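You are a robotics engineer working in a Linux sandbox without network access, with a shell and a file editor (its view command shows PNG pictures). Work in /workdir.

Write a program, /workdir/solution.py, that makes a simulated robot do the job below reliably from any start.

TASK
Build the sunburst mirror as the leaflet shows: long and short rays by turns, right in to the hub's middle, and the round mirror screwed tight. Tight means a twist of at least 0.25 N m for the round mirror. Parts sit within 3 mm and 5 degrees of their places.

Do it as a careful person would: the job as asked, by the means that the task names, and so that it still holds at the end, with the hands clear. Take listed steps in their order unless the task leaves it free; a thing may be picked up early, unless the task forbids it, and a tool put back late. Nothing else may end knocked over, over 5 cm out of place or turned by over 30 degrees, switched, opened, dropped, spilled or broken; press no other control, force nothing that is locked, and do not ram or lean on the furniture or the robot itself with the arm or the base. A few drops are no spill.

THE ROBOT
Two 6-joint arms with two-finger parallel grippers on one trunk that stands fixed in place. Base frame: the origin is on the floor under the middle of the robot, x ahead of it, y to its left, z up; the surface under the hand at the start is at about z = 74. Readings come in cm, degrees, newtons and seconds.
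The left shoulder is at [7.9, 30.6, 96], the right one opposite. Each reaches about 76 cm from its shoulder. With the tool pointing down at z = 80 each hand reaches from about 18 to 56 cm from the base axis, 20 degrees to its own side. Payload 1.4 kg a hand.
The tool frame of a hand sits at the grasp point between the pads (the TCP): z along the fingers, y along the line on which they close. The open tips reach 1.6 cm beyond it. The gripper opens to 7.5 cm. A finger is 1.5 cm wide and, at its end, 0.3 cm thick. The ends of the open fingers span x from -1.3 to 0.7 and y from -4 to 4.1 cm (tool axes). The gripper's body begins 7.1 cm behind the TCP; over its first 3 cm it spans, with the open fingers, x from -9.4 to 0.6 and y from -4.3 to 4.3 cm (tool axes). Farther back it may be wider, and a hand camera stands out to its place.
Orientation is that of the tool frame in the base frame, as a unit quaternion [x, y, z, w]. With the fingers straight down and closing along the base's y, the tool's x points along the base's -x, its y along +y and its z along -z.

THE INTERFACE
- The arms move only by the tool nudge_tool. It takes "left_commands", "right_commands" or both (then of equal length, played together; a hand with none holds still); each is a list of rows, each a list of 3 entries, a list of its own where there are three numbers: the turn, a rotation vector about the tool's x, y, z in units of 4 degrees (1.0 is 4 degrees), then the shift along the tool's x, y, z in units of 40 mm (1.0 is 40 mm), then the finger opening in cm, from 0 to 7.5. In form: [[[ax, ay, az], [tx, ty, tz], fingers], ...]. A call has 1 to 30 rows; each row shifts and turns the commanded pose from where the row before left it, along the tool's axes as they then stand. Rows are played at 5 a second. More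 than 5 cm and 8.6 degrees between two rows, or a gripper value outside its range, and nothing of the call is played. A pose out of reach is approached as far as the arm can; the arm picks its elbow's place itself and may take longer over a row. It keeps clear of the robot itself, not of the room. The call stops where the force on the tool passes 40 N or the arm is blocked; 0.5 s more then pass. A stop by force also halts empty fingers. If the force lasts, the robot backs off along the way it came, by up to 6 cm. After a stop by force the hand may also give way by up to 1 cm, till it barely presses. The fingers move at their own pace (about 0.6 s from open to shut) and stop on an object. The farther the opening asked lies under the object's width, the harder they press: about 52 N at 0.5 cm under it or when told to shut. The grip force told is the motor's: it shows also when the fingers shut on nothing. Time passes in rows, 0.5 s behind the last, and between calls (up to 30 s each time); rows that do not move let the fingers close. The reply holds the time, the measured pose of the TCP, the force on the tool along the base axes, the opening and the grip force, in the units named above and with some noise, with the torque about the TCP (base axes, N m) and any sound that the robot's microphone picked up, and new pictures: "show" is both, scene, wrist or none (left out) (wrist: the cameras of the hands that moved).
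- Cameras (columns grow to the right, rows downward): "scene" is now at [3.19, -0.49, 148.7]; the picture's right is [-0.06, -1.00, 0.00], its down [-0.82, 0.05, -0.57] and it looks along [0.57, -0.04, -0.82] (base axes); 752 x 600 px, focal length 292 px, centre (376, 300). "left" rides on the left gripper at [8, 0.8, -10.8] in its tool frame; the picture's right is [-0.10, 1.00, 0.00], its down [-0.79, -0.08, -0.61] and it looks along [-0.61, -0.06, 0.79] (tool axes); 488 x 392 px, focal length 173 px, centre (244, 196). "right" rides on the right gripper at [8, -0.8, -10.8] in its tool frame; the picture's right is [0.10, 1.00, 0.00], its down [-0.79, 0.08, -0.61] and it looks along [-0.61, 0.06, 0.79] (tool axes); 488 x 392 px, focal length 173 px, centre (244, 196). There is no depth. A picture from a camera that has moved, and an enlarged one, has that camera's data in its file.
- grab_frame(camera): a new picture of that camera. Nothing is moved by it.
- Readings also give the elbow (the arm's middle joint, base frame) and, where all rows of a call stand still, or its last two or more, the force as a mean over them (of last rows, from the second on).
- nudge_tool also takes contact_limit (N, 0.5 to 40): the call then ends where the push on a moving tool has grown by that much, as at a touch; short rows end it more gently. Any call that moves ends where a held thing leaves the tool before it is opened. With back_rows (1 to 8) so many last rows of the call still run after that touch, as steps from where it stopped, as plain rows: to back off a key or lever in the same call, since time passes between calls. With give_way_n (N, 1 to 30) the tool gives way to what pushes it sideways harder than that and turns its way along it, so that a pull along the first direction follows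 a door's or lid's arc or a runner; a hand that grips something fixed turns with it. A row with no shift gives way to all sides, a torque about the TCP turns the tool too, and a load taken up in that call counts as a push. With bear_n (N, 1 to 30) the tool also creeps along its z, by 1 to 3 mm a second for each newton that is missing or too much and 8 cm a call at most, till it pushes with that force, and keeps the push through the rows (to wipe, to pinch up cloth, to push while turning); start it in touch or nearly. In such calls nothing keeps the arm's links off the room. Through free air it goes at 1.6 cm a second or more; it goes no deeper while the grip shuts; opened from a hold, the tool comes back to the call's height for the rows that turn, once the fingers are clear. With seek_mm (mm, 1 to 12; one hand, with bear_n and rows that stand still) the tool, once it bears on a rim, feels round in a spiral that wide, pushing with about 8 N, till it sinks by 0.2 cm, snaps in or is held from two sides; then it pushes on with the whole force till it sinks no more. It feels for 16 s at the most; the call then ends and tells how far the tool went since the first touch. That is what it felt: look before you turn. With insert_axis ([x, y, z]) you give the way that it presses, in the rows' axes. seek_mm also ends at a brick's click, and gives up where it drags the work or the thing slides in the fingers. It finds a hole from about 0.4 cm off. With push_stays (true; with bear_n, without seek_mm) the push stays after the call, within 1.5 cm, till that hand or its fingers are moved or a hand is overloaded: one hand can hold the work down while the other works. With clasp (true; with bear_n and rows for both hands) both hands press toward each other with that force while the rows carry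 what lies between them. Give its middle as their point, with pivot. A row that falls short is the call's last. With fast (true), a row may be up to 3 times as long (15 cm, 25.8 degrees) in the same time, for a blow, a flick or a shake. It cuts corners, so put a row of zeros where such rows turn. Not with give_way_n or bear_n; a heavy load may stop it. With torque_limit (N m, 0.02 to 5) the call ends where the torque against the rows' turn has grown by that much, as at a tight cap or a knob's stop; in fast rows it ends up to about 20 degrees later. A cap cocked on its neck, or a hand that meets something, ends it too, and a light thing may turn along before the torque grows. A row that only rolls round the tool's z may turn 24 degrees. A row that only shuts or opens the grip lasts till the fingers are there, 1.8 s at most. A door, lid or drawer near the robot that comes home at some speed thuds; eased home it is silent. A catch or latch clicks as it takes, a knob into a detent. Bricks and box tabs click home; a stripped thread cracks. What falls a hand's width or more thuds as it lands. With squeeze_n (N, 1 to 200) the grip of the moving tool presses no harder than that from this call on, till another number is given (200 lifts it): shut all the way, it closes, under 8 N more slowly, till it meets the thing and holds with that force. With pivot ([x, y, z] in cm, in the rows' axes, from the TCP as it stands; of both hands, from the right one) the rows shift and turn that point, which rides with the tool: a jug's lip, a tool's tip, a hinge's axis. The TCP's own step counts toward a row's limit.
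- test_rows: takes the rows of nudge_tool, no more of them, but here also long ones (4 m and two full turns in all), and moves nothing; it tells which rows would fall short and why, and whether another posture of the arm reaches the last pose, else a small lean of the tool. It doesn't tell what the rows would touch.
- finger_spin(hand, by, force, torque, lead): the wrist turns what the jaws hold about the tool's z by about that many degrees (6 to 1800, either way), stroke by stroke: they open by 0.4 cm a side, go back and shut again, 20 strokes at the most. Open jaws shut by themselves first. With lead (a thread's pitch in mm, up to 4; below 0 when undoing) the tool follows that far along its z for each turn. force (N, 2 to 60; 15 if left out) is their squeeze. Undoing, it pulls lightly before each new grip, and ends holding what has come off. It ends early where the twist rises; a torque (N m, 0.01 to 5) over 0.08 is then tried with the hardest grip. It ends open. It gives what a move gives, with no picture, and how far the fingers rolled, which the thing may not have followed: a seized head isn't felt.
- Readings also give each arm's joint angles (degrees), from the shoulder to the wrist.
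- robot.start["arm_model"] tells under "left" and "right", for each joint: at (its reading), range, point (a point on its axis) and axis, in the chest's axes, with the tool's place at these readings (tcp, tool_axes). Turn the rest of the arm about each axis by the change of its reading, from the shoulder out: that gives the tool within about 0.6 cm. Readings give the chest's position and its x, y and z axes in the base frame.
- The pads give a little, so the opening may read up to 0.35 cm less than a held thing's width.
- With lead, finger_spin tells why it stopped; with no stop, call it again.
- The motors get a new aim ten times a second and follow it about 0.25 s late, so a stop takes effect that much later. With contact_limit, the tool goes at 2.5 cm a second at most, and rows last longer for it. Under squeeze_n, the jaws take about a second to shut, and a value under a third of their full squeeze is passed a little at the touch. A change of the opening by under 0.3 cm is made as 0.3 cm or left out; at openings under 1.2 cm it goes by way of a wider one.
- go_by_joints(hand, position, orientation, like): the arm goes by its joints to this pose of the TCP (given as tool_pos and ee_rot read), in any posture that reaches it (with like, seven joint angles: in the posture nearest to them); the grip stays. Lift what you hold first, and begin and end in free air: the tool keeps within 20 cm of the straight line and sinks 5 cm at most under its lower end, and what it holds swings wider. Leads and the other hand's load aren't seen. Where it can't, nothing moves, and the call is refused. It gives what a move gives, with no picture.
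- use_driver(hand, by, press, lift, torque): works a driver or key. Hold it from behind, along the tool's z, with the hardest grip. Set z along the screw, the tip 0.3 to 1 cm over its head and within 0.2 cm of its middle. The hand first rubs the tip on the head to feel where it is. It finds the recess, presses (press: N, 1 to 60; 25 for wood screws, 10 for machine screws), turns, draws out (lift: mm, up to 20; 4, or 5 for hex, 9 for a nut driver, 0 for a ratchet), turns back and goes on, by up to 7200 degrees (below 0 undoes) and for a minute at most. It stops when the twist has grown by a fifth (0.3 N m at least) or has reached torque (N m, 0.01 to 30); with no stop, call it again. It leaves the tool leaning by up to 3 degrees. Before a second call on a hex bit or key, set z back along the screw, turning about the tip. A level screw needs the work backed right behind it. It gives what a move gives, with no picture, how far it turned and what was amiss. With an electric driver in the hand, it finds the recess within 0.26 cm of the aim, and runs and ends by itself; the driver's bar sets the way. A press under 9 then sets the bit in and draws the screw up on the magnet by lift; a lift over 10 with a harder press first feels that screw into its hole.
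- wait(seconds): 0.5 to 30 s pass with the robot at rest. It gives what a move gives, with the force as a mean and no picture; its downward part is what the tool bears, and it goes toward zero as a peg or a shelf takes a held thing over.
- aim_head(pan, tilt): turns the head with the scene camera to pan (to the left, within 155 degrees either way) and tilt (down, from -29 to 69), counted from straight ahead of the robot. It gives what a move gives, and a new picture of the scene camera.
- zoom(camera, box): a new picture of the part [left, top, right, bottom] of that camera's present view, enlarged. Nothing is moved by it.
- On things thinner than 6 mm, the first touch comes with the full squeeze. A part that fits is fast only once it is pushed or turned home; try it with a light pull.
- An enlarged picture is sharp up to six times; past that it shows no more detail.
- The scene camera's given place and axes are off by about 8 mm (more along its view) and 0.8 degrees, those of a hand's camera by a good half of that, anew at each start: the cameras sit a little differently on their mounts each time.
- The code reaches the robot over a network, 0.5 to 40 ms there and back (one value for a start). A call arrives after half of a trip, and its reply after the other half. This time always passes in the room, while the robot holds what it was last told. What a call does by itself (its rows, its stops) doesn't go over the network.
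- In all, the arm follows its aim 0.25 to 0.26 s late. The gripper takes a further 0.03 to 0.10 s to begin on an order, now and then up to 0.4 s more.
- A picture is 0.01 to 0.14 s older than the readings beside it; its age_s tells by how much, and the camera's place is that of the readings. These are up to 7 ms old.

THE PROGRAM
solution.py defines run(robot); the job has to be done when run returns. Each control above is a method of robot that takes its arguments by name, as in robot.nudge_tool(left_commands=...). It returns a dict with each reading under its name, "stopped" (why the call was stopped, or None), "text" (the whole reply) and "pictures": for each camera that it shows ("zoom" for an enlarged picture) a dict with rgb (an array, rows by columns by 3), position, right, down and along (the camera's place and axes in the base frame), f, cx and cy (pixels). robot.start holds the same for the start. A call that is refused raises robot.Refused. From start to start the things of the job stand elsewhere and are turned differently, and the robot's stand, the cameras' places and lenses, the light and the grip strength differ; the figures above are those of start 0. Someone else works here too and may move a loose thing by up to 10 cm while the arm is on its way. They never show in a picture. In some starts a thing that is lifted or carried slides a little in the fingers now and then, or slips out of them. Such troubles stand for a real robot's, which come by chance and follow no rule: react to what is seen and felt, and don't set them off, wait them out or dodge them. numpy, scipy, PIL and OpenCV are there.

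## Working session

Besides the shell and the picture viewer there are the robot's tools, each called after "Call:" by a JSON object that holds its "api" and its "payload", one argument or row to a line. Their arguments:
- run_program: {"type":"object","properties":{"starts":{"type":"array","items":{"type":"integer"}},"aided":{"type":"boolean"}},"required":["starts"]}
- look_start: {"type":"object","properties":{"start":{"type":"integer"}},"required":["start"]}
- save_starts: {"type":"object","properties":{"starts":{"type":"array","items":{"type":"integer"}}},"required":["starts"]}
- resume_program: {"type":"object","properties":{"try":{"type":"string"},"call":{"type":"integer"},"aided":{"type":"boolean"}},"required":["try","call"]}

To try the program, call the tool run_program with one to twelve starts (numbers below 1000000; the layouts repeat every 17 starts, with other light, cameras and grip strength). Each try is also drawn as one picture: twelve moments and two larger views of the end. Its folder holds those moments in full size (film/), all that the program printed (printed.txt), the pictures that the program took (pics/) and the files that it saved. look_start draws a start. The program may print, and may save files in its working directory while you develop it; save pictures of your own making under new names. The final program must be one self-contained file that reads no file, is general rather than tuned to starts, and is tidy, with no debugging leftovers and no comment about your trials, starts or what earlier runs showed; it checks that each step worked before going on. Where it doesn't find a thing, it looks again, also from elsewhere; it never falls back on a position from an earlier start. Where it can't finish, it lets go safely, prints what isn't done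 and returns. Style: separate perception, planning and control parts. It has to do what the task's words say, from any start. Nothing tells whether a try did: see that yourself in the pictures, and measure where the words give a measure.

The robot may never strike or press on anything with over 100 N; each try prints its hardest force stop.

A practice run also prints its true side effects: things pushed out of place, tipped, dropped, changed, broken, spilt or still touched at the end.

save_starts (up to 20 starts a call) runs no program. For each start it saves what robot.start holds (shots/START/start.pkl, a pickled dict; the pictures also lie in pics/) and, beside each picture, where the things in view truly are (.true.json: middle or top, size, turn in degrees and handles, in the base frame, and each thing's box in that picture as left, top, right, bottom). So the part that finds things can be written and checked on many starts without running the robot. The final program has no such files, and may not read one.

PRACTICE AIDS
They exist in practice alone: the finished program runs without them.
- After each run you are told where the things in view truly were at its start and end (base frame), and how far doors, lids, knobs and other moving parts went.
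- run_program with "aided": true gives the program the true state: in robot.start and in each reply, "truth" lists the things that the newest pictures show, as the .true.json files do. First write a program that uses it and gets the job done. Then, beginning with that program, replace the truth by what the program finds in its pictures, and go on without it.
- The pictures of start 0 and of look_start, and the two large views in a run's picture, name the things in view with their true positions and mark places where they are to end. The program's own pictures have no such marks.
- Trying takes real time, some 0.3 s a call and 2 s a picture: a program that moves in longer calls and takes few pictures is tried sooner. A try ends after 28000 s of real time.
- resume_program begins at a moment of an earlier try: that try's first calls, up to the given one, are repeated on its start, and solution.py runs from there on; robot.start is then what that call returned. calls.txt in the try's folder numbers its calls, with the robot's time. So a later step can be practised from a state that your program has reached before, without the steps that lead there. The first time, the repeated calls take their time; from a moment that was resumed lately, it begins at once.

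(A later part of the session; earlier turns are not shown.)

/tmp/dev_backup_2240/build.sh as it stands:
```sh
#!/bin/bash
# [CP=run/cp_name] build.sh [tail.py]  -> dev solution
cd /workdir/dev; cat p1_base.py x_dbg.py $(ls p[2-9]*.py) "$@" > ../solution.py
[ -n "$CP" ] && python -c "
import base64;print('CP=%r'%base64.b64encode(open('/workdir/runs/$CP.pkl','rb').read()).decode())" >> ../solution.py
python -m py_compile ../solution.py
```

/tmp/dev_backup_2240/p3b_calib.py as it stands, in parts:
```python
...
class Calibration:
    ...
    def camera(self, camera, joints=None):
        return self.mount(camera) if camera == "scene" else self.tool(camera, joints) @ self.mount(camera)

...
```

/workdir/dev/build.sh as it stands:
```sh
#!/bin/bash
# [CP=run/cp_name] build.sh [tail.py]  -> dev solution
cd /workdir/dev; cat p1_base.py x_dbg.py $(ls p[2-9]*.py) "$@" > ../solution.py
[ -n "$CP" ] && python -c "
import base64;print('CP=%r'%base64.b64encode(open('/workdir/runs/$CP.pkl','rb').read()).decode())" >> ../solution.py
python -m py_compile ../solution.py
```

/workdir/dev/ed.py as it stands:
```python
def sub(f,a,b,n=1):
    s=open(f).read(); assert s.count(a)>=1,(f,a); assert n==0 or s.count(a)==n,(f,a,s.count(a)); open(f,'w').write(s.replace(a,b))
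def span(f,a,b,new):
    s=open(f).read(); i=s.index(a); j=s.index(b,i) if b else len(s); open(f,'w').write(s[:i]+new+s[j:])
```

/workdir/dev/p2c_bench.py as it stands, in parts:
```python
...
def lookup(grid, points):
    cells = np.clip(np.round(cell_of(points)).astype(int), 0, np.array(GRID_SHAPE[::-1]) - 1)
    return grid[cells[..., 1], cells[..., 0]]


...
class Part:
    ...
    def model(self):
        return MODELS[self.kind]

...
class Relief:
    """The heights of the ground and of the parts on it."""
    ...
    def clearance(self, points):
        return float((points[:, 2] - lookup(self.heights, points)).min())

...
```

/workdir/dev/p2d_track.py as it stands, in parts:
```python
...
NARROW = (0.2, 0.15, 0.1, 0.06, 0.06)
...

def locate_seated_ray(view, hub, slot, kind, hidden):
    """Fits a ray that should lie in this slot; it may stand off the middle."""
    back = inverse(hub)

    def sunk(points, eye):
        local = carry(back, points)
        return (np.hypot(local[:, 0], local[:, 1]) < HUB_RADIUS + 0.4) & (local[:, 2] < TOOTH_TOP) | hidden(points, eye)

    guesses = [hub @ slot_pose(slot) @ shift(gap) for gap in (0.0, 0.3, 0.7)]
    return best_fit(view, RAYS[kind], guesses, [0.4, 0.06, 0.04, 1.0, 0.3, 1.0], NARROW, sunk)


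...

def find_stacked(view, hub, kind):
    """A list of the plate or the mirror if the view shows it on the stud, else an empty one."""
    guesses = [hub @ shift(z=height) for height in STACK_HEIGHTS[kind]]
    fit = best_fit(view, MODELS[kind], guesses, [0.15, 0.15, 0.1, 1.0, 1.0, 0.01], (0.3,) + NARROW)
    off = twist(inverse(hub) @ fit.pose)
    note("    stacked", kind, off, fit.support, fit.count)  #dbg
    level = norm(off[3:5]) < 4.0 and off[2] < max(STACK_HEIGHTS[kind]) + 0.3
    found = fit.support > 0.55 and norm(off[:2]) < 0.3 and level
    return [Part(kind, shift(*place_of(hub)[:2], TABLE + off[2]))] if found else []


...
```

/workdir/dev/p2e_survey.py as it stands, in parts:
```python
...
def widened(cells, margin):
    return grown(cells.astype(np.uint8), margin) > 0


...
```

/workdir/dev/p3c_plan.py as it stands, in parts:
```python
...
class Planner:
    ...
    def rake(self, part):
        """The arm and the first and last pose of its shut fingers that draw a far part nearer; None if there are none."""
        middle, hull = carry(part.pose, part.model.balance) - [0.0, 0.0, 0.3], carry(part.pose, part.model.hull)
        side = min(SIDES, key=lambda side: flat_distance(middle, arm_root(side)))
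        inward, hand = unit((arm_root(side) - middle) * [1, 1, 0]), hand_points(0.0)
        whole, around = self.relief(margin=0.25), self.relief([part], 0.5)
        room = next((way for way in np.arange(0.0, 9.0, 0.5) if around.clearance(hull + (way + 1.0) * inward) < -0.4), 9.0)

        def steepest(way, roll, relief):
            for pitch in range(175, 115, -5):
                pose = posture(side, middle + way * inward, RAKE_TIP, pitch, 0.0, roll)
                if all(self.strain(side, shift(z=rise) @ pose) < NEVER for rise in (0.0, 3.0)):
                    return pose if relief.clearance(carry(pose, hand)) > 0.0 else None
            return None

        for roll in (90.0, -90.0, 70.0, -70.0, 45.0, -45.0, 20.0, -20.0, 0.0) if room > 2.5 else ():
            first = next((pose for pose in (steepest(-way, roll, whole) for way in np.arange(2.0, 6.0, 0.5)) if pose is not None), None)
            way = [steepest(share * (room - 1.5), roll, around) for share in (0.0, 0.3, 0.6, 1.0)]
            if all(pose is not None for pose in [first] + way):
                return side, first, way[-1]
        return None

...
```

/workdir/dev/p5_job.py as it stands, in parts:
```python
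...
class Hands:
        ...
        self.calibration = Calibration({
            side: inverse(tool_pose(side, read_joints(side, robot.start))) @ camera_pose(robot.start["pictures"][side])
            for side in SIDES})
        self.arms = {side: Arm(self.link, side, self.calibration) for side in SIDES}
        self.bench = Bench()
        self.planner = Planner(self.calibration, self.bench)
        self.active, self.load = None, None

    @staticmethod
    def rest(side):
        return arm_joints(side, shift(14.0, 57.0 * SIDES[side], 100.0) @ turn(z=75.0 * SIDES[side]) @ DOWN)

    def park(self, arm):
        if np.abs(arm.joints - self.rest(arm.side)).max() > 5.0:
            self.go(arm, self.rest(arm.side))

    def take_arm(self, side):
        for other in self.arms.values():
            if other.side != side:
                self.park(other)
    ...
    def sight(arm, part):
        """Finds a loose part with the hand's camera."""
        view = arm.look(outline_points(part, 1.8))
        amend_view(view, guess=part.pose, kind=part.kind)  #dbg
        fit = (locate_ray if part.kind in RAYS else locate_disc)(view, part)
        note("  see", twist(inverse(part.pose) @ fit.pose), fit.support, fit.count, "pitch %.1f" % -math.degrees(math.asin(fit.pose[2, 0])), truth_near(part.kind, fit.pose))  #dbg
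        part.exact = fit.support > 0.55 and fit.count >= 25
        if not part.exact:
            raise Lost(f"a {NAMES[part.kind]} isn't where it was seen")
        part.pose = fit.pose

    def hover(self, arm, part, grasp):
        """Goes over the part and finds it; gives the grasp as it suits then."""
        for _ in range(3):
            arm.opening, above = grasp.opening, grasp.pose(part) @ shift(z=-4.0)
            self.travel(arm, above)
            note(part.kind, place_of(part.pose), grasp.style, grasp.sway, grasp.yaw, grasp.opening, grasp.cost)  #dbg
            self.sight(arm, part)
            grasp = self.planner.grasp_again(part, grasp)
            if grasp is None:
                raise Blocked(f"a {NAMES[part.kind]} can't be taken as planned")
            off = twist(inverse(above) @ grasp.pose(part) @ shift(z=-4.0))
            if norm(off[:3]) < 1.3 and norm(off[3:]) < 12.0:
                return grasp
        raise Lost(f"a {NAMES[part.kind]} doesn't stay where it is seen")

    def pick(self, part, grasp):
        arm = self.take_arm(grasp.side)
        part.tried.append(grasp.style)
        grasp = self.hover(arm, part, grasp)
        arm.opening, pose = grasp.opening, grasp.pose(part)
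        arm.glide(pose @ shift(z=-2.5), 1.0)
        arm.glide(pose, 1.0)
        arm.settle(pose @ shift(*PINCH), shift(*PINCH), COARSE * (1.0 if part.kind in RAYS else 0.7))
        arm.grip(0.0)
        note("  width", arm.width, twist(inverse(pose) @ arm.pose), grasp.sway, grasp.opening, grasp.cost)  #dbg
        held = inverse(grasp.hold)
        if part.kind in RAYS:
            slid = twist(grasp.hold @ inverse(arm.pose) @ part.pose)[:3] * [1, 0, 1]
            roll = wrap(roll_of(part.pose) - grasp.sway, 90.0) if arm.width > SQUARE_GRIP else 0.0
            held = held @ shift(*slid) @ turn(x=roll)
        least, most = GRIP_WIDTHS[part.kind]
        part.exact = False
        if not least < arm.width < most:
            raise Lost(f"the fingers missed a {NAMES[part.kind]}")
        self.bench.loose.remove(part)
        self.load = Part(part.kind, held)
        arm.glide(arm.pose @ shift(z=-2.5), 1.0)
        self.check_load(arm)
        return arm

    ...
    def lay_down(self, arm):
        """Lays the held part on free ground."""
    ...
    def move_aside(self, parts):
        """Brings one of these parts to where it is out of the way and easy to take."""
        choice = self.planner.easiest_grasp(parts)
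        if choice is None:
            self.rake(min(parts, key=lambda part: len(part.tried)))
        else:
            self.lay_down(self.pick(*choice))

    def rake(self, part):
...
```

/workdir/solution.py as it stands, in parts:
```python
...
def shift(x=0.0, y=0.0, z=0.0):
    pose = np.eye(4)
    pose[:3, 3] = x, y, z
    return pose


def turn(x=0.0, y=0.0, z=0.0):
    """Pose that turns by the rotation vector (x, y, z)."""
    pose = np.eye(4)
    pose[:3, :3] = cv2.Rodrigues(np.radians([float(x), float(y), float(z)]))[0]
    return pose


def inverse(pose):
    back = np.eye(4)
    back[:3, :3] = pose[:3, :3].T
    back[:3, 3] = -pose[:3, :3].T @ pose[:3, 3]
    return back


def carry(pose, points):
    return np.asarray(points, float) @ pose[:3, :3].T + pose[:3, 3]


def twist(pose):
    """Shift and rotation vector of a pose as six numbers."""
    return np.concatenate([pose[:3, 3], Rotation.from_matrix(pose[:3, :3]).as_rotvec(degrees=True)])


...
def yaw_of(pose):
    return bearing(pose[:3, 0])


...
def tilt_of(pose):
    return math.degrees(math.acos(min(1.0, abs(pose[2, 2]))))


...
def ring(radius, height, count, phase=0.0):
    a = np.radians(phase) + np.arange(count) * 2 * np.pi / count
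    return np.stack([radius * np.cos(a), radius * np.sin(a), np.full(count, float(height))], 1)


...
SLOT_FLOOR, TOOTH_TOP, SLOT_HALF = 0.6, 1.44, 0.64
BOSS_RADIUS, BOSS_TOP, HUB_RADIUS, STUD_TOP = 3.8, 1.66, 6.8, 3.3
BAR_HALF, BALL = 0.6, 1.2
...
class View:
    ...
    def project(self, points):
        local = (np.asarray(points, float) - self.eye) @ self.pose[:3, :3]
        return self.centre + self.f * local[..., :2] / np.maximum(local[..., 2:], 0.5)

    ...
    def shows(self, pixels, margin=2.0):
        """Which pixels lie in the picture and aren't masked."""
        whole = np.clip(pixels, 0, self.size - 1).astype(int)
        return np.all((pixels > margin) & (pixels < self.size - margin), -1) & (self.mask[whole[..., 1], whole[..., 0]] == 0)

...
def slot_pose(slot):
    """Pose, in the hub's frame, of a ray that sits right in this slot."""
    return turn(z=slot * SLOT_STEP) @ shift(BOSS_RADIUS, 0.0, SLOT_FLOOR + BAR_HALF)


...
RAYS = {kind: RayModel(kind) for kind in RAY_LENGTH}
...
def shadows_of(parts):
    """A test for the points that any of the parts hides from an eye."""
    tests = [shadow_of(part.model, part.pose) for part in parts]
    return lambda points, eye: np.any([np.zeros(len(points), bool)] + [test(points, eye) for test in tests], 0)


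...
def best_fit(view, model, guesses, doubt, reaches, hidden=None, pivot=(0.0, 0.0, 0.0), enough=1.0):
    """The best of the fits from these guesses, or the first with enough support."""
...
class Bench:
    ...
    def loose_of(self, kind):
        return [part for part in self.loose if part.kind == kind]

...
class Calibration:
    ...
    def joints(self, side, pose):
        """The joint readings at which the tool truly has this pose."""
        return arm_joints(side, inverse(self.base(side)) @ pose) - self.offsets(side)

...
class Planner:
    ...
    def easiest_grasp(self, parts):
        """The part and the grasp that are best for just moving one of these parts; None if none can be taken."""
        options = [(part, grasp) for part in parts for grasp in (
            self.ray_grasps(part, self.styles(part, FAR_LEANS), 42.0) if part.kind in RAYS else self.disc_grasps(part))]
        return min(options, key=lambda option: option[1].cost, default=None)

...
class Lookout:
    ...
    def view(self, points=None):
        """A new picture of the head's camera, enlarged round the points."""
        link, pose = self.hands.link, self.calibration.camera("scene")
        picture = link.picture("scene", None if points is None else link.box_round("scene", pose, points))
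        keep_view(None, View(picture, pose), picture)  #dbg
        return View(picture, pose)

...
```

```bash
cd /workdir/dev; python - <<'E'
from ed import *
span('p2d_track.py','def locate_seated_ray','def find_stacked','''def locate_seated_ray(view, hub, slot, kind, hidden, rise=0.0, roll=0.0):
    """Fits a ray that lies in or on this slot, with its blunt end so much too high; it may stand off the middle."""
    back, ball = inverse(hub), RAYS[kind].ball

    def sunk(points, eye):
        local = carry(back, points)
        return (np.hypot(local[:, 0], local[:, 1]) < HUB_RADIUS + 0.4) & (local[:, 2] < TOOTH_TOP) | hidden(points, eye)

    lie = shift(*ball) @ turn(y=math.degrees(rise / ball[0])) @ shift(*-ball) @ turn(x=roll)
    guesses = [hub @ slot_pose(slot) @ shift(gap) @ lie for gap in (0.0, 0.3, 0.7 - 1.2 * rise)]
    return best_fit(view, RAYS[kind], guesses, [0.4, 0.06, 0.04, 1.0, 0.3, 1.0], NARROW, sunk)


def gap_in_slot(view, hub, slot, kind, cover):
    """How far the ray stands off the hub's middle; None unless the view shows it down in this slot, not on its rim."""
    pose, hidden = hub @ slot_pose(slot), shadows_of(cover)
    if not view.shows(view.project(carry(pose, np.r_[RAYS[kind].ball + ring(BALL, 0.0, 6), [[0.0, 0.0, BAR_HALF]]]))).all():
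        return None
    fit = locate_seated_ray(view, hub, slot, kind, hidden)
    rival = max(locate_seated_ray(view, hub, slot, kind, hidden, *lie).support for lie in ((0.95, 0.0), (0.25, 45.0)))
    off = twist(inverse(pose) @ fit.pose)
    note("    seat", slot, kind, "%.0f" % yaw_of(pose), off, fit.support, fit.count, rival)  #dbg
    seated = fit.support > max(0.62, rival + 0.03) and off[0] > -0.3 and abs(off[1]) < 0.18 and abs(off[5]) < 3.0
    return off[0] if seated else None


''')
E
./build.sh; cat > envs.py <<'E'
import glob,sys,os
os.chdir('/tmp')
exec(open('/workdir/solution.py').read()); exec(open('/workdir/dev/dbg.py').read())
def note(*a):
    if CTX.get('verbose'): print(*a)
def cp(name): return pickle.loads(zlib.decompress(open(f'/workdir/runs/{name}.pkl','rb').read()))
E
cat > t47.py <<'E'
exec(open('/workdir/dev/envs.py').read())
import time
J=cp('036_start6/cp_1002'); b=J.bench; P=J.planner
for p in b.loose: print(p.kind,twist(p.pose))
ray=b.loose_of('short')[0]
for k in range(4):
    t=time.time(); print('grasp',(lambda c:c and (c[1].style,c[1].sway,c[1].cost))(P.easiest_grasp([ray])),time.time()-t)
    t=time.time(); r=P.rake(ray); print(r and (r[0],twist(r[1]),tilt_of(r[1]),P.calibration.joints(r[0],r[1]),twist(r[2]),tilt_of(r[2])),time.time()-t)
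    ray.pose=shift(-2.5,-.4)@ray.pose
im=np.clip((b.ground-74)*25,0,255).astype(np.uint8)[::-1,::-1]; cv2.imwrite('/tmp/a.png',cv2.resize(im,None,fx=1.5,fy=1.5))
E
python t47.py
```

```text
plate [ 28.83 -30.87  74.8    0.     0.     0.  ]
short [ 70.91 -15.04  73.86  -3.23  -4.65 -90.55]
mirror [30.41 53.37 74.8  -9.55 -0.44  0.01]
grasp None 0.10284805297851562
None 0.004369258880615234
grasp None 0.10669684410095215
None 0.004424095153808594
grasp (('right', True, 15.0), np.float64(21.0), np.float64(13.784713934503523)) 0.11127305030822754
None 0.004326820373535156
grasp (('right', False, 0.0), np.float64(14.0), np.float64(9.29140116213785)) 0.10884976387023926
None 0.004559040069580078
```

```bash
cd /workdir/dev; grep -n "short \[7\|short \[ 7" -A3 ../runs/036_start6/notes.txt | cut -c1-220 | sed 's/  */ /g' | head -20; grep -h "true tilt" ../runs/036_start*/notes.txt | sed 's/  */ /g; s/.*\] \(long\|short\) \[ \?/\1 /' | awk '{gsub(/\]/,""); x=$2-6; y=($3>0?$3-30:$3+30); d=int(sqrt(x*x+y*y)/5)*5; s[d]+=$NF; q[d]+=$NF*$NF; n[d]++} END{for(d in n) printf "%d n=%d mean %.2f rms %.2f\n",d,n[d],s[d]/n[d],sqrt(q[d]/n[d])}' | sort -n
```

```text
444:[711 1120s v219] short [ 70.3 -14.8 74.56] ('right', False, -10.0) 35.00 0.00 2.60 23.30 [ 0.19 0.6 -0.72 0.75 -0.15 -2.13] 0.87 88 pitch -5.0 true tilt 5 dz -0.76
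445-[711 1120s v219] TROUBLE a short ray can't be taken as planned
446-[713 1128s v219] checkpoint 713
447-[717 1128s v223] disc plate [ 29.25 -31.25] 0.9375015 0.91 0.69
10 n=1 mean -0.12 rms 0.12
15 n=2 mean -0.32 rms 0.33
20 n=13 mean -0.23 rms 0.30
25 n=7 mean -0.21 rms 0.24
30 n=20 mean -0.23 rms 0.29
35 n=54 mean -0.15 rms 0.33
40 n=6 mean -0.08 rms 0.36
45 n=9 mean 0.04 rms 0.41
50 n=3 mean -0.17 rms 0.17
55 n=2 mean 0.05 rms 0.21
65 n=1 mean -0.76 rms 0.76
```

```bash
cd /workdir/dev; python - <<'E'
from ed import *
sub('p5_job.py','''    @staticmethod
    def sight(arm, part):
        """Finds a loose part with the hand's camera."""
''','''    def sight(self, arm, part):
        """Finds a loose part with the hand's camera. If it seems sunk into the floor, the arm errs: gives that shift."""
''')
sub('p5_job.py','''        part.pose = fit.pose

''','''        error = shift(z=min(0.0, Relief(self.bench.floor, [], -1.0).clearance(carry(fit.pose, part.model.hull))))
        part.pose = inverse(error) @ fit.pose
        return error

''')
sub('p5_job.py','''gives the grasp as it suits then."""''','''gives the grasp as it suits then, and the arm's error."""''')
sub('p5_job.py','''            self.sight(arm, part)
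            grasp =''','''            error = self.sight(arm, part)
            grasp =''')
sub('p5_job.py','''                return grasp
''','''                return grasp, error
''')
sub('p5_job.py','''        grasp = self.hover(arm, part, grasp)
        arm.opening, pose = grasp.opening, grasp.pose(part)
''','''        grasp, error = self.hover(arm, part, grasp)
        arm.opening, pose = grasp.opening, error @ grasp.pose(part)
''')
sub('p5_job.py','inverse(arm.pose) @ part.pose)[:3]','inverse(arm.pose) @ error @ part.pose)[:3]')
sub('p5_job.py','''        self.sight(arm, part)
        error = shift(*carry(part.pose, part.model.balance) - seen)
''','''        error = self.sight(arm, part)
        error = error @ shift(*carry(part.pose, part.model.balance) - seen)
''')
sub('t47.py',"ray=b.loose_of('short')[0]","ray=b.loose_of('short')[0]; ray.pose=shift(z=.7)@ray.pose")
E
./build.sh; python t47.py
```

```text
plate [ 28.83 -30.87  74.8    0.     0.     0.  ]
short [ 70.91 -15.04  73.86  -3.23  -4.65 -90.55]
mirror [30.41 53.37 74.8  -9.55 -0.44  0.01]
grasp None 0.11226868629455566
('right', array([ 75.1 , -19.79,  75.73,  93.96, 102.17,  47.64]), 50.00000000000001, array([ 3.64, 79.58, 45.88,  3.64,  1.54, 91.51]), array([ 63.05, -21.68,  76.25, 115.34, 123.52,  16.26]), 14.999999999999996) 0.03542184829711914
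grasp (('right', True, 8.0), np.float64(28.0), np.float64(12.918742284661102)) 0.11187458038330078
('right', array([ 72.3 , -20.25,  75.93, 100.35, 108.75,  39.58]), 40.00000000000001, array([ 3.45, 75.66, 46.4 , 17.03,  1.53, 91.48]), array([ 60.69, -22.07,  76.28, 118.2 , 126.07,  11.03]), 10.000000000000012) 0.027182817459106445
grasp (('right', False, 0.0), np.float64(21.0), np.float64(8.429551640394264)) 0.10942411422729492
('right', array([ 68.55, -20.86,  76.09, 106.56, 114.93,  30.8 ]), 30.000000000000004, array([ 3.17, 71.29, 49.25, 28.55,  1.52, 91.46]), array([ 60.16, -22.16,  76.28, 118.27, 126.  ,  11.02]), 10.000000000000012) 0.01680278778076172
grasp (('right', False, 0.0), np.float64(14.0), np.float64(5.68236461948405)) 0.1031796932220459
('right', array([ 65.8 , -21.31,  76.21, 112.46, 120.8 ,  21.3 ]), 20.00000000000001, array([ 2.94, 73.41, 40.54, 45.15,  1.51, 91.44]), array([ 60.14, -22.19,  76.28, 118.29, 125.98,  11.02]), 10.000000000000012) 0.013217449188232422
```

View /tmp/a.png

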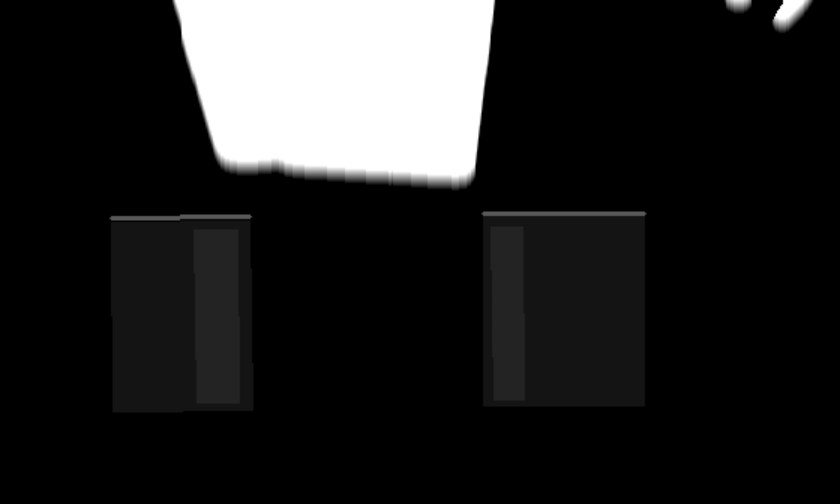

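```bash
cd /workdir/dev; python - <<'E'
from ed import *
sub('p3c_plan.py','''        room = next((way for way in np.arange(0.0, 9.0, 0.5) if around.clearance(hull + (way + 1.0) * inward) < -0.4), 9.0)

''','''        inland = widened(self.bench.table, -3.0)

        def barred(way):
            moved = hull + (way + 1.0) * inward
            return around.clearance(moved) < -0.4 or not lookup(inland, moved).all()

''')
sub('p3c_plan.py','''        for roll in (90.0, -90.0, 70.0''','''        room = next(filter(barred, np.arange(0.0, 9.0, 0.5)), 9.0)
        for roll in (90.0, -90.0, 70.0''')
sub('p5_job.py','''        if choice is None:
            self.rake(min(parts, key=lambda part: len(part.tried)))
        else:
            self.lay_down(self.pick(*choice))
''','''        part, grasp = choice or (min(parts, key=lambda part: len(part.tried)), None)
        if grasp is None or grasp.cost > 16.0 and ("rake",) not in part.tried and self.planner.rake(part):
            self.rake(part)
        else:
            self.lay_down(self.pick(part, grasp))
''')
E
./build.sh; python t47.py | cut -c1-80
```

```text
plate [ 28.83 -30.87  74.8    0.     0.     0.  ]
short [ 70.91 -15.04  73.86  -3.23  -4.65 -90.55]
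mirror [30.41 53.37 74.8  -9.55 -0.44  0.01]
grasp None 0.11177420616149902
('right', array([ 75.1 , -19.79,  75.73,  93.96, 102.17,  47.64]), 50.0000000000
grasp (('right', True, 8.0), np.float64(28.0), np.float64(12.918742284661102)) 0
('right', array([ 72.3 , -20.25,  75.93, 100.35, 108.75,  39.58]), 40.0000000000
grasp (('right', False, 0.0), np.float64(21.0), np.float64(8.429551640394264)) 0
('right', array([ 68.55, -20.86,  76.09, 106.56, 114.93,  30.8 ]), 30.0000000000
grasp (('right', False, 0.0), np.float64(14.0), np.float64(5.68236461948405)) 0.
('right', array([ 65.8 , -21.31,  76.21, 112.46, 120.8 ,  21.3 ]), 20.0000000000
```

Call:
{"api": "run_program", "payload": {
  "starts": [4,6,7,14],
  "aided": true
}}

```text
start 4: the program ran to its end; ended at 1651 s after 1052 calls; force stops 0; side effects: none; picture: runs/037_start4/film.png
truly, at the start (base frame, cm): slotted hub middle [41.5, 10.7, 75.6], turned 77.0 degrees; long ray middle [22.3, 35.4, 76.0], turned 90.0 degrees; short ray middle [20.4, -17.0, 76.0], turned -90.0 degrees; long ray middle [26.6, 35.4, 76.0], turned 90.0 degrees; short ray middle [24.8, -17.0, 76.0], turned -90.0 degrees; long ray middle [31.0, 35.4, 76.0], turned 90.0 degrees; short ray middle [29.1, -16.9, 76.0], turned -90.0 degrees; long ray middle [35.3, 35.4, 76.0], turned 90.0 degrees; short ray middle [33.5, -16.9, 76.0], turned -90.0 degrees; long ray middle [39.7, 35.4, 76.0], turned 90.0 degrees; short ray middle [37.8, -16.9, 76.0], turned -90.0 degrees; long ray middle [44.0, 35.4, 76.0], turned 90.0 degrees; short ray middle [47.6, -21.4, 76.0], turned -83.0 degrees; long ray middle [58.1, 40.6, 74.9], turned -116.0 degrees; short ray middle [58.1, -22.4, 75.0], turned 151.0 degrees;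 pearl rimmed plate middle [23.8, -31.6, 75.5], turned -94.0 degrees
truly, at the end (base frame, cm): slotted hub middle [34.8, 6.6, 75.7], turned 74.0 degrees; long ray middle [43.6, 2.1, 75.2], turned -27.0 degrees; short ray middle [39.7, 0.0, 75.2], turned -52.0 degrees; long ray middle [37.3, 16.2, 75.2], turned 76.0 degrees; short ray middle [27.3, 3.4, 75.2], turned -155.0 degrees; long ray middle [28.4, -0.9, 75.2], turned -130.0 degrees; short ray middle [40.2, 12.9, 75.2], turned 50.0 degrees; long ray middle [36.7, -3.2, 75.2], turned -78.0 degrees; short ray middle [43.0, 6.3, 75.2], turned -1.0 degrees; long ray middle [24.9, 7.0, 75.2], turned 179.0 degrees; short ray middle [27.6, 10.5, 75.2], turned 153.0 degrees; long ray middle [43.9, 10.6, 75.2], turned 24.0 degrees; short ray middle [33.3, 14.7, 75.2], turned 102.0 degrees; long ray middle [28.9, 14.6, 75.2], turned 128.0 degrees; short ray middle [32.7, -1.3, 75.2], turned -104.0 degrees; pearl rimmed plate middle [34.9, 6.7, 76.5], turned -7.0 degrees
Looking again: a ray won't go into its slot.
Looking again: a short ray can't be taken as planned.
Looking again: a short ray can't be taken as planned.
Looking again: a ray isn't in its slot.
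Done: the sunburst mirror is built and screwed tight.

start 6: the program ran to its end; ended at 1836 s after 1246 calls; force stops 0; side effects: none; picture: runs/037_start6/film.png
truly, at the start (base frame, cm): slotted hub middle [47.0, 5.2, 75.6], turned 40.0 degrees; long ray middle [27.3, 35.4, 76.0], turned 90.0 degrees; short ray middle [27.3, -16.4, 76.0], turned -90.0 degrees; long ray middle [31.6, 35.4, 76.0], turned 90.0 degrees; short ray middle [31.6, -16.4, 76.0], turned -90.0 degrees; long ray middle [36.0, 35.4, 76.0], turned 90.0 degrees; short ray middle [36.0, -16.4, 76.0], turned -90.0 degrees; long ray middle [40.3, 35.4, 76.0], turned 90.0 degrees; short ray middle [40.3, -16.4, 76.0], turned -90.0 degrees; long ray middle [44.7, 35.4, 76.0], turned 90.0 degrees; short ray middle [46.3, -28.3, 75.8], turned 58.0 degrees; long ray middle [49.0, 35.4, 76.0], turned 90.0 degrees; short ray middle [49.0, -16.4, 76.0], turned -90.0 degrees; long ray middle [53.4, 35.4, 76.0], turned 90.0 degrees; short ray middle [71.0, -19.8, 75.0], turned -91.0 degrees; pearl rimmed plate middle [29.3, -31.0, 75.5], turned -180.0 degrees
truly, at the end (base frame, cm): slotted hub middle [36.3, 5.7, 75.7], turned 43.0 degrees; long ray middle [44.6, 0.3, 75.2], turned -32.0 degrees; short ray middle [44.5, 4.6, 75.2], turned -7.0 degrees; long ray middle [45.7, 8.8, 75.2], turned 19.0 degrees; short ray middle [42.3, 11.4, 75.2], turned 45.0 degrees; long ray middle [39.8, 15.1, 75.2], turned 71.0 degrees; short ray middle [33.4, -1.9, 75.2], turned -109.0 degrees; long ray middle [37.2, -4.1, 75.2], turned -84.0 degrees; short ray middle [35.7, 13.9, 75.2], turned 95.0 degrees; long ray middle [31.3, 14.2, 75.2], turned 122.0 degrees; short ray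 middle [29.5, 10.3, 75.2], turned 148.0 degrees; long ray middle [26.5, 7.1, 75.2], turned 173.0 degrees; short ray middle [40.5, -1.3, 75.2], turned -58.0 degrees; long ray middle [29.2, -1.1, 75.2], turned -136.0 degrees; short ray middle [28.5, 3.2, 75.2], turned -161.0 degrees; pearl rimmed plate middle [36.3, 5.7, 76.5], turned -140.0 degrees
Looking again: a ray isn't in its slot.
Looking again: a ray isn't in its slot.
Looking again: a ray won't go into its slot.
Looking again: a short ray had to be drawn nearer.
Looking again: a ray won't go into its slot.
Looking again: a ray isn't in its slot.
Done: the sunburst mirror is built and screwed tight.

start 7: the program ran to its end; ended at 2307 s after 1552 calls; force stops 1, the hardest at 40 N; side effects: none; picture: runs/037_start7/film.png
truly, at the start (base frame, cm): slotted hub middle [46.7, -1.4, 75.6], turned -41.0 degrees; long ray middle [28.8, 21.1, 76.0], turned 107.0 degrees; short ray middle [24.8, -28.4, 75.7], turned 113.0 degrees; long ray middle [32.9, 22.3, 76.0], turned 107.0 degrees; short ray middle [31.7, -27.1, 76.0], turned -95.0 degrees; long ray middle [37.1, 23.6, 76.0], turned 107.0 degrees; short ray middle [36.0, -31.4, 76.0], turned -90.0 degrees; long ray middle [41.3, 24.8, 76.0], turned 107.0 degrees; short ray middle [40.4, -31.4, 76.0], turned -90.0 degrees; long ray middle [45.4, 26.1, 76.0], turned 107.0 degrees; short ray middle [44.7, -31.4, 76.0], turned -90.0 degrees; long ray middle [49.6, 27.4, 76.0], turned 107.0 degrees; short ray middle [49.1, -31.4, 76.0], turned -90.0 degrees; long ray middle [53.7, 28.6, 76.0], turned 107.0 degrees; short ray middle [67.7, -33.7, 75.0], turned 100.0 degrees; pearl rimmed plate middle [44.9, -46.7, 75.5], turned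 143.0 degrees
truly, at the end (base frame, cm): slotted hub middle [37.0, -0.5, 75.7], turned -47.0 degrees; long ray middle [40.0, -9.8, 75.2], turned -71.0 degrees; short ray middle [29.3, 2.4, 75.2], turned 160.0 degrees; long ray middle [46.2, -4.0, 75.2], turned -20.0 degrees; short ray middle [29.9, -4.6, 75.2], turned -148.0 degrees; long ray middle [27.0, -1.4, 75.2], turned -174.0 degrees; short ray middle [42.7, -6.5, 75.2], turned -46.0 degrees; long ray middle [30.1, 6.7, 75.2], turned 134.0 degrees; short ray middle [35.8, -9.1, 75.2], turned -97.0 degrees; long ray middle [38.3, 9.4, 75.2], turned 83.0 degrees; short ray middle [45.2, 0.2, 75.2], turned 5.0 degrees; long ray middle [31.4, -8.9, 75.2], turned -122.0 degrees; short ray middle [34.5, 7.4, 75.2], turned 109.0 degrees; long ray middle [45.5, 4.6, 75.2], turned 31.0 degrees; short ray middle [41.6, 6.4, 75.2], turned 56.0 degrees; pearl rimmed plate middle [37.0, -0.4, 76.5], turned -147.0 degrees
Looking again: a ray has slid too far in the fingers.
Looking again: stopped in row 6 (right hand): the arm was blocked; the commanded pose is now the measured one.
Looking again: a ray won't go into its slot.
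Looking again: stopped in row 2 (right hand): the force on the tool passed its limit at 40 N (the readings are from after the stop); the commanded pose is now the measured one.
Looking again: a round mirror isn't where it was seen.
Looking again: the round mirror won't go over the stud.
Done: the sunburst mirror is built and screwed tight.

start 14: the program ran to its end; ended at 1901 s after 1242 calls; force stops 0; side effects: none; picture: runs/037_start14/film.png
truly, at the start (base frame, cm): slotted hub middle [51.2, 13.1, 75.6], turned 35.0 degrees; long ray middle [32.9, 42.3, 76.0], turned -83.0 degrees; short ray middle [33.7, -0.9, 75.0], turned -160.0 degrees; long ray middle [37.7, 40.5, 76.0], turned 89.0 degrees; short ray middle [35.7, -12.2, 76.0], turned -91.0 degrees; long ray middle [42.1, 40.4, 76.0], turned 89.0 degrees; short ray middle [40.0, -12.3, 76.0], turned -91.0 degrees; long ray middle [46.4, 40.4, 76.0], turned 89.0 degrees; short ray middle [44.4, -12.3, 76.0], turned -91.0 degrees; long ray middle [50.8, 40.3, 76.0], turned 89.0 degrees; short ray middle [48.7, -12.4, 76.0], turned -91.0 degrees; long ray middle [55.1, 40.2, 76.0], turned 89.0 degrees; short ray middle [53.1, -12.4, 76.0], turned -91.0 degrees; long ray middle [59.5, 40.2, 76.0], turned 89.0 degrees; short ray middle [68.8, -14.0, 75.0], turned -79.0 degrees; pearl rimmed plate middle [41.6, -25.3, 75.5], turned -7.0 degrees
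truly, at the end (base frame, cm): slotted hub middle [39.7, 9.2, 75.7], turned 33.0 degrees; long ray middle [36.1, 18.5, 75.2], turned 112.0 degrees; short ray middle [40.4, 17.4, 75.2], turned 86.0 degrees; long ray middle [31.5, 3.7, 75.2], turned -145.0 degrees; short ray middle [47.5, 6.8, 75.2], turned -16.0 degrees; long ray middle [39.0, -0.6, 75.2], turned -93.0 degrees; short ray middle [46.6, 13.9, 75.2], turned 35.0 degrees; long ray middle [30.3, 12.1, 75.2], turned 164.0 degrees; short ray middle [31.6, 8.0, 75.2], turned -171.0 degrees; long ray middle [44.7, 17.9, 75.2], turned 61.0 degrees; short ray middle [35.6, 2.2, 75.2], turned -119.0 degrees; long ray middle [49.5, 10.7, 75.2], turned 10.0 degrees; short ray middle [42.7, 1.6, 75.2], turned -68.0 degrees; long ray middle [46.9, 2.5, 75.2], turned -42.0 degrees; short ray middle [33.7, 14.8, 75.2], turned 138.0 degrees; pearl rimmed plate middle [39.7, 9.2, 76.5], turned -1.0 degrees
Looking again: the hub or the held ray isn't seen.
Looking again: the fingers missed a short ray.
Looking again: a short ray doesn't stay where it is seen.
Looking again: a short ray doesn't stay where it is seen.
Looking again: a short ray doesn't stay where it is seen.
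Looking again: a short ray doesn't stay where it is seen.
Looking again: a short ray doesn't stay where it is seen.
Looking again: the hub or the held ray isn't seen.
Done: the sunburst mirror is built and screwed tight.
```

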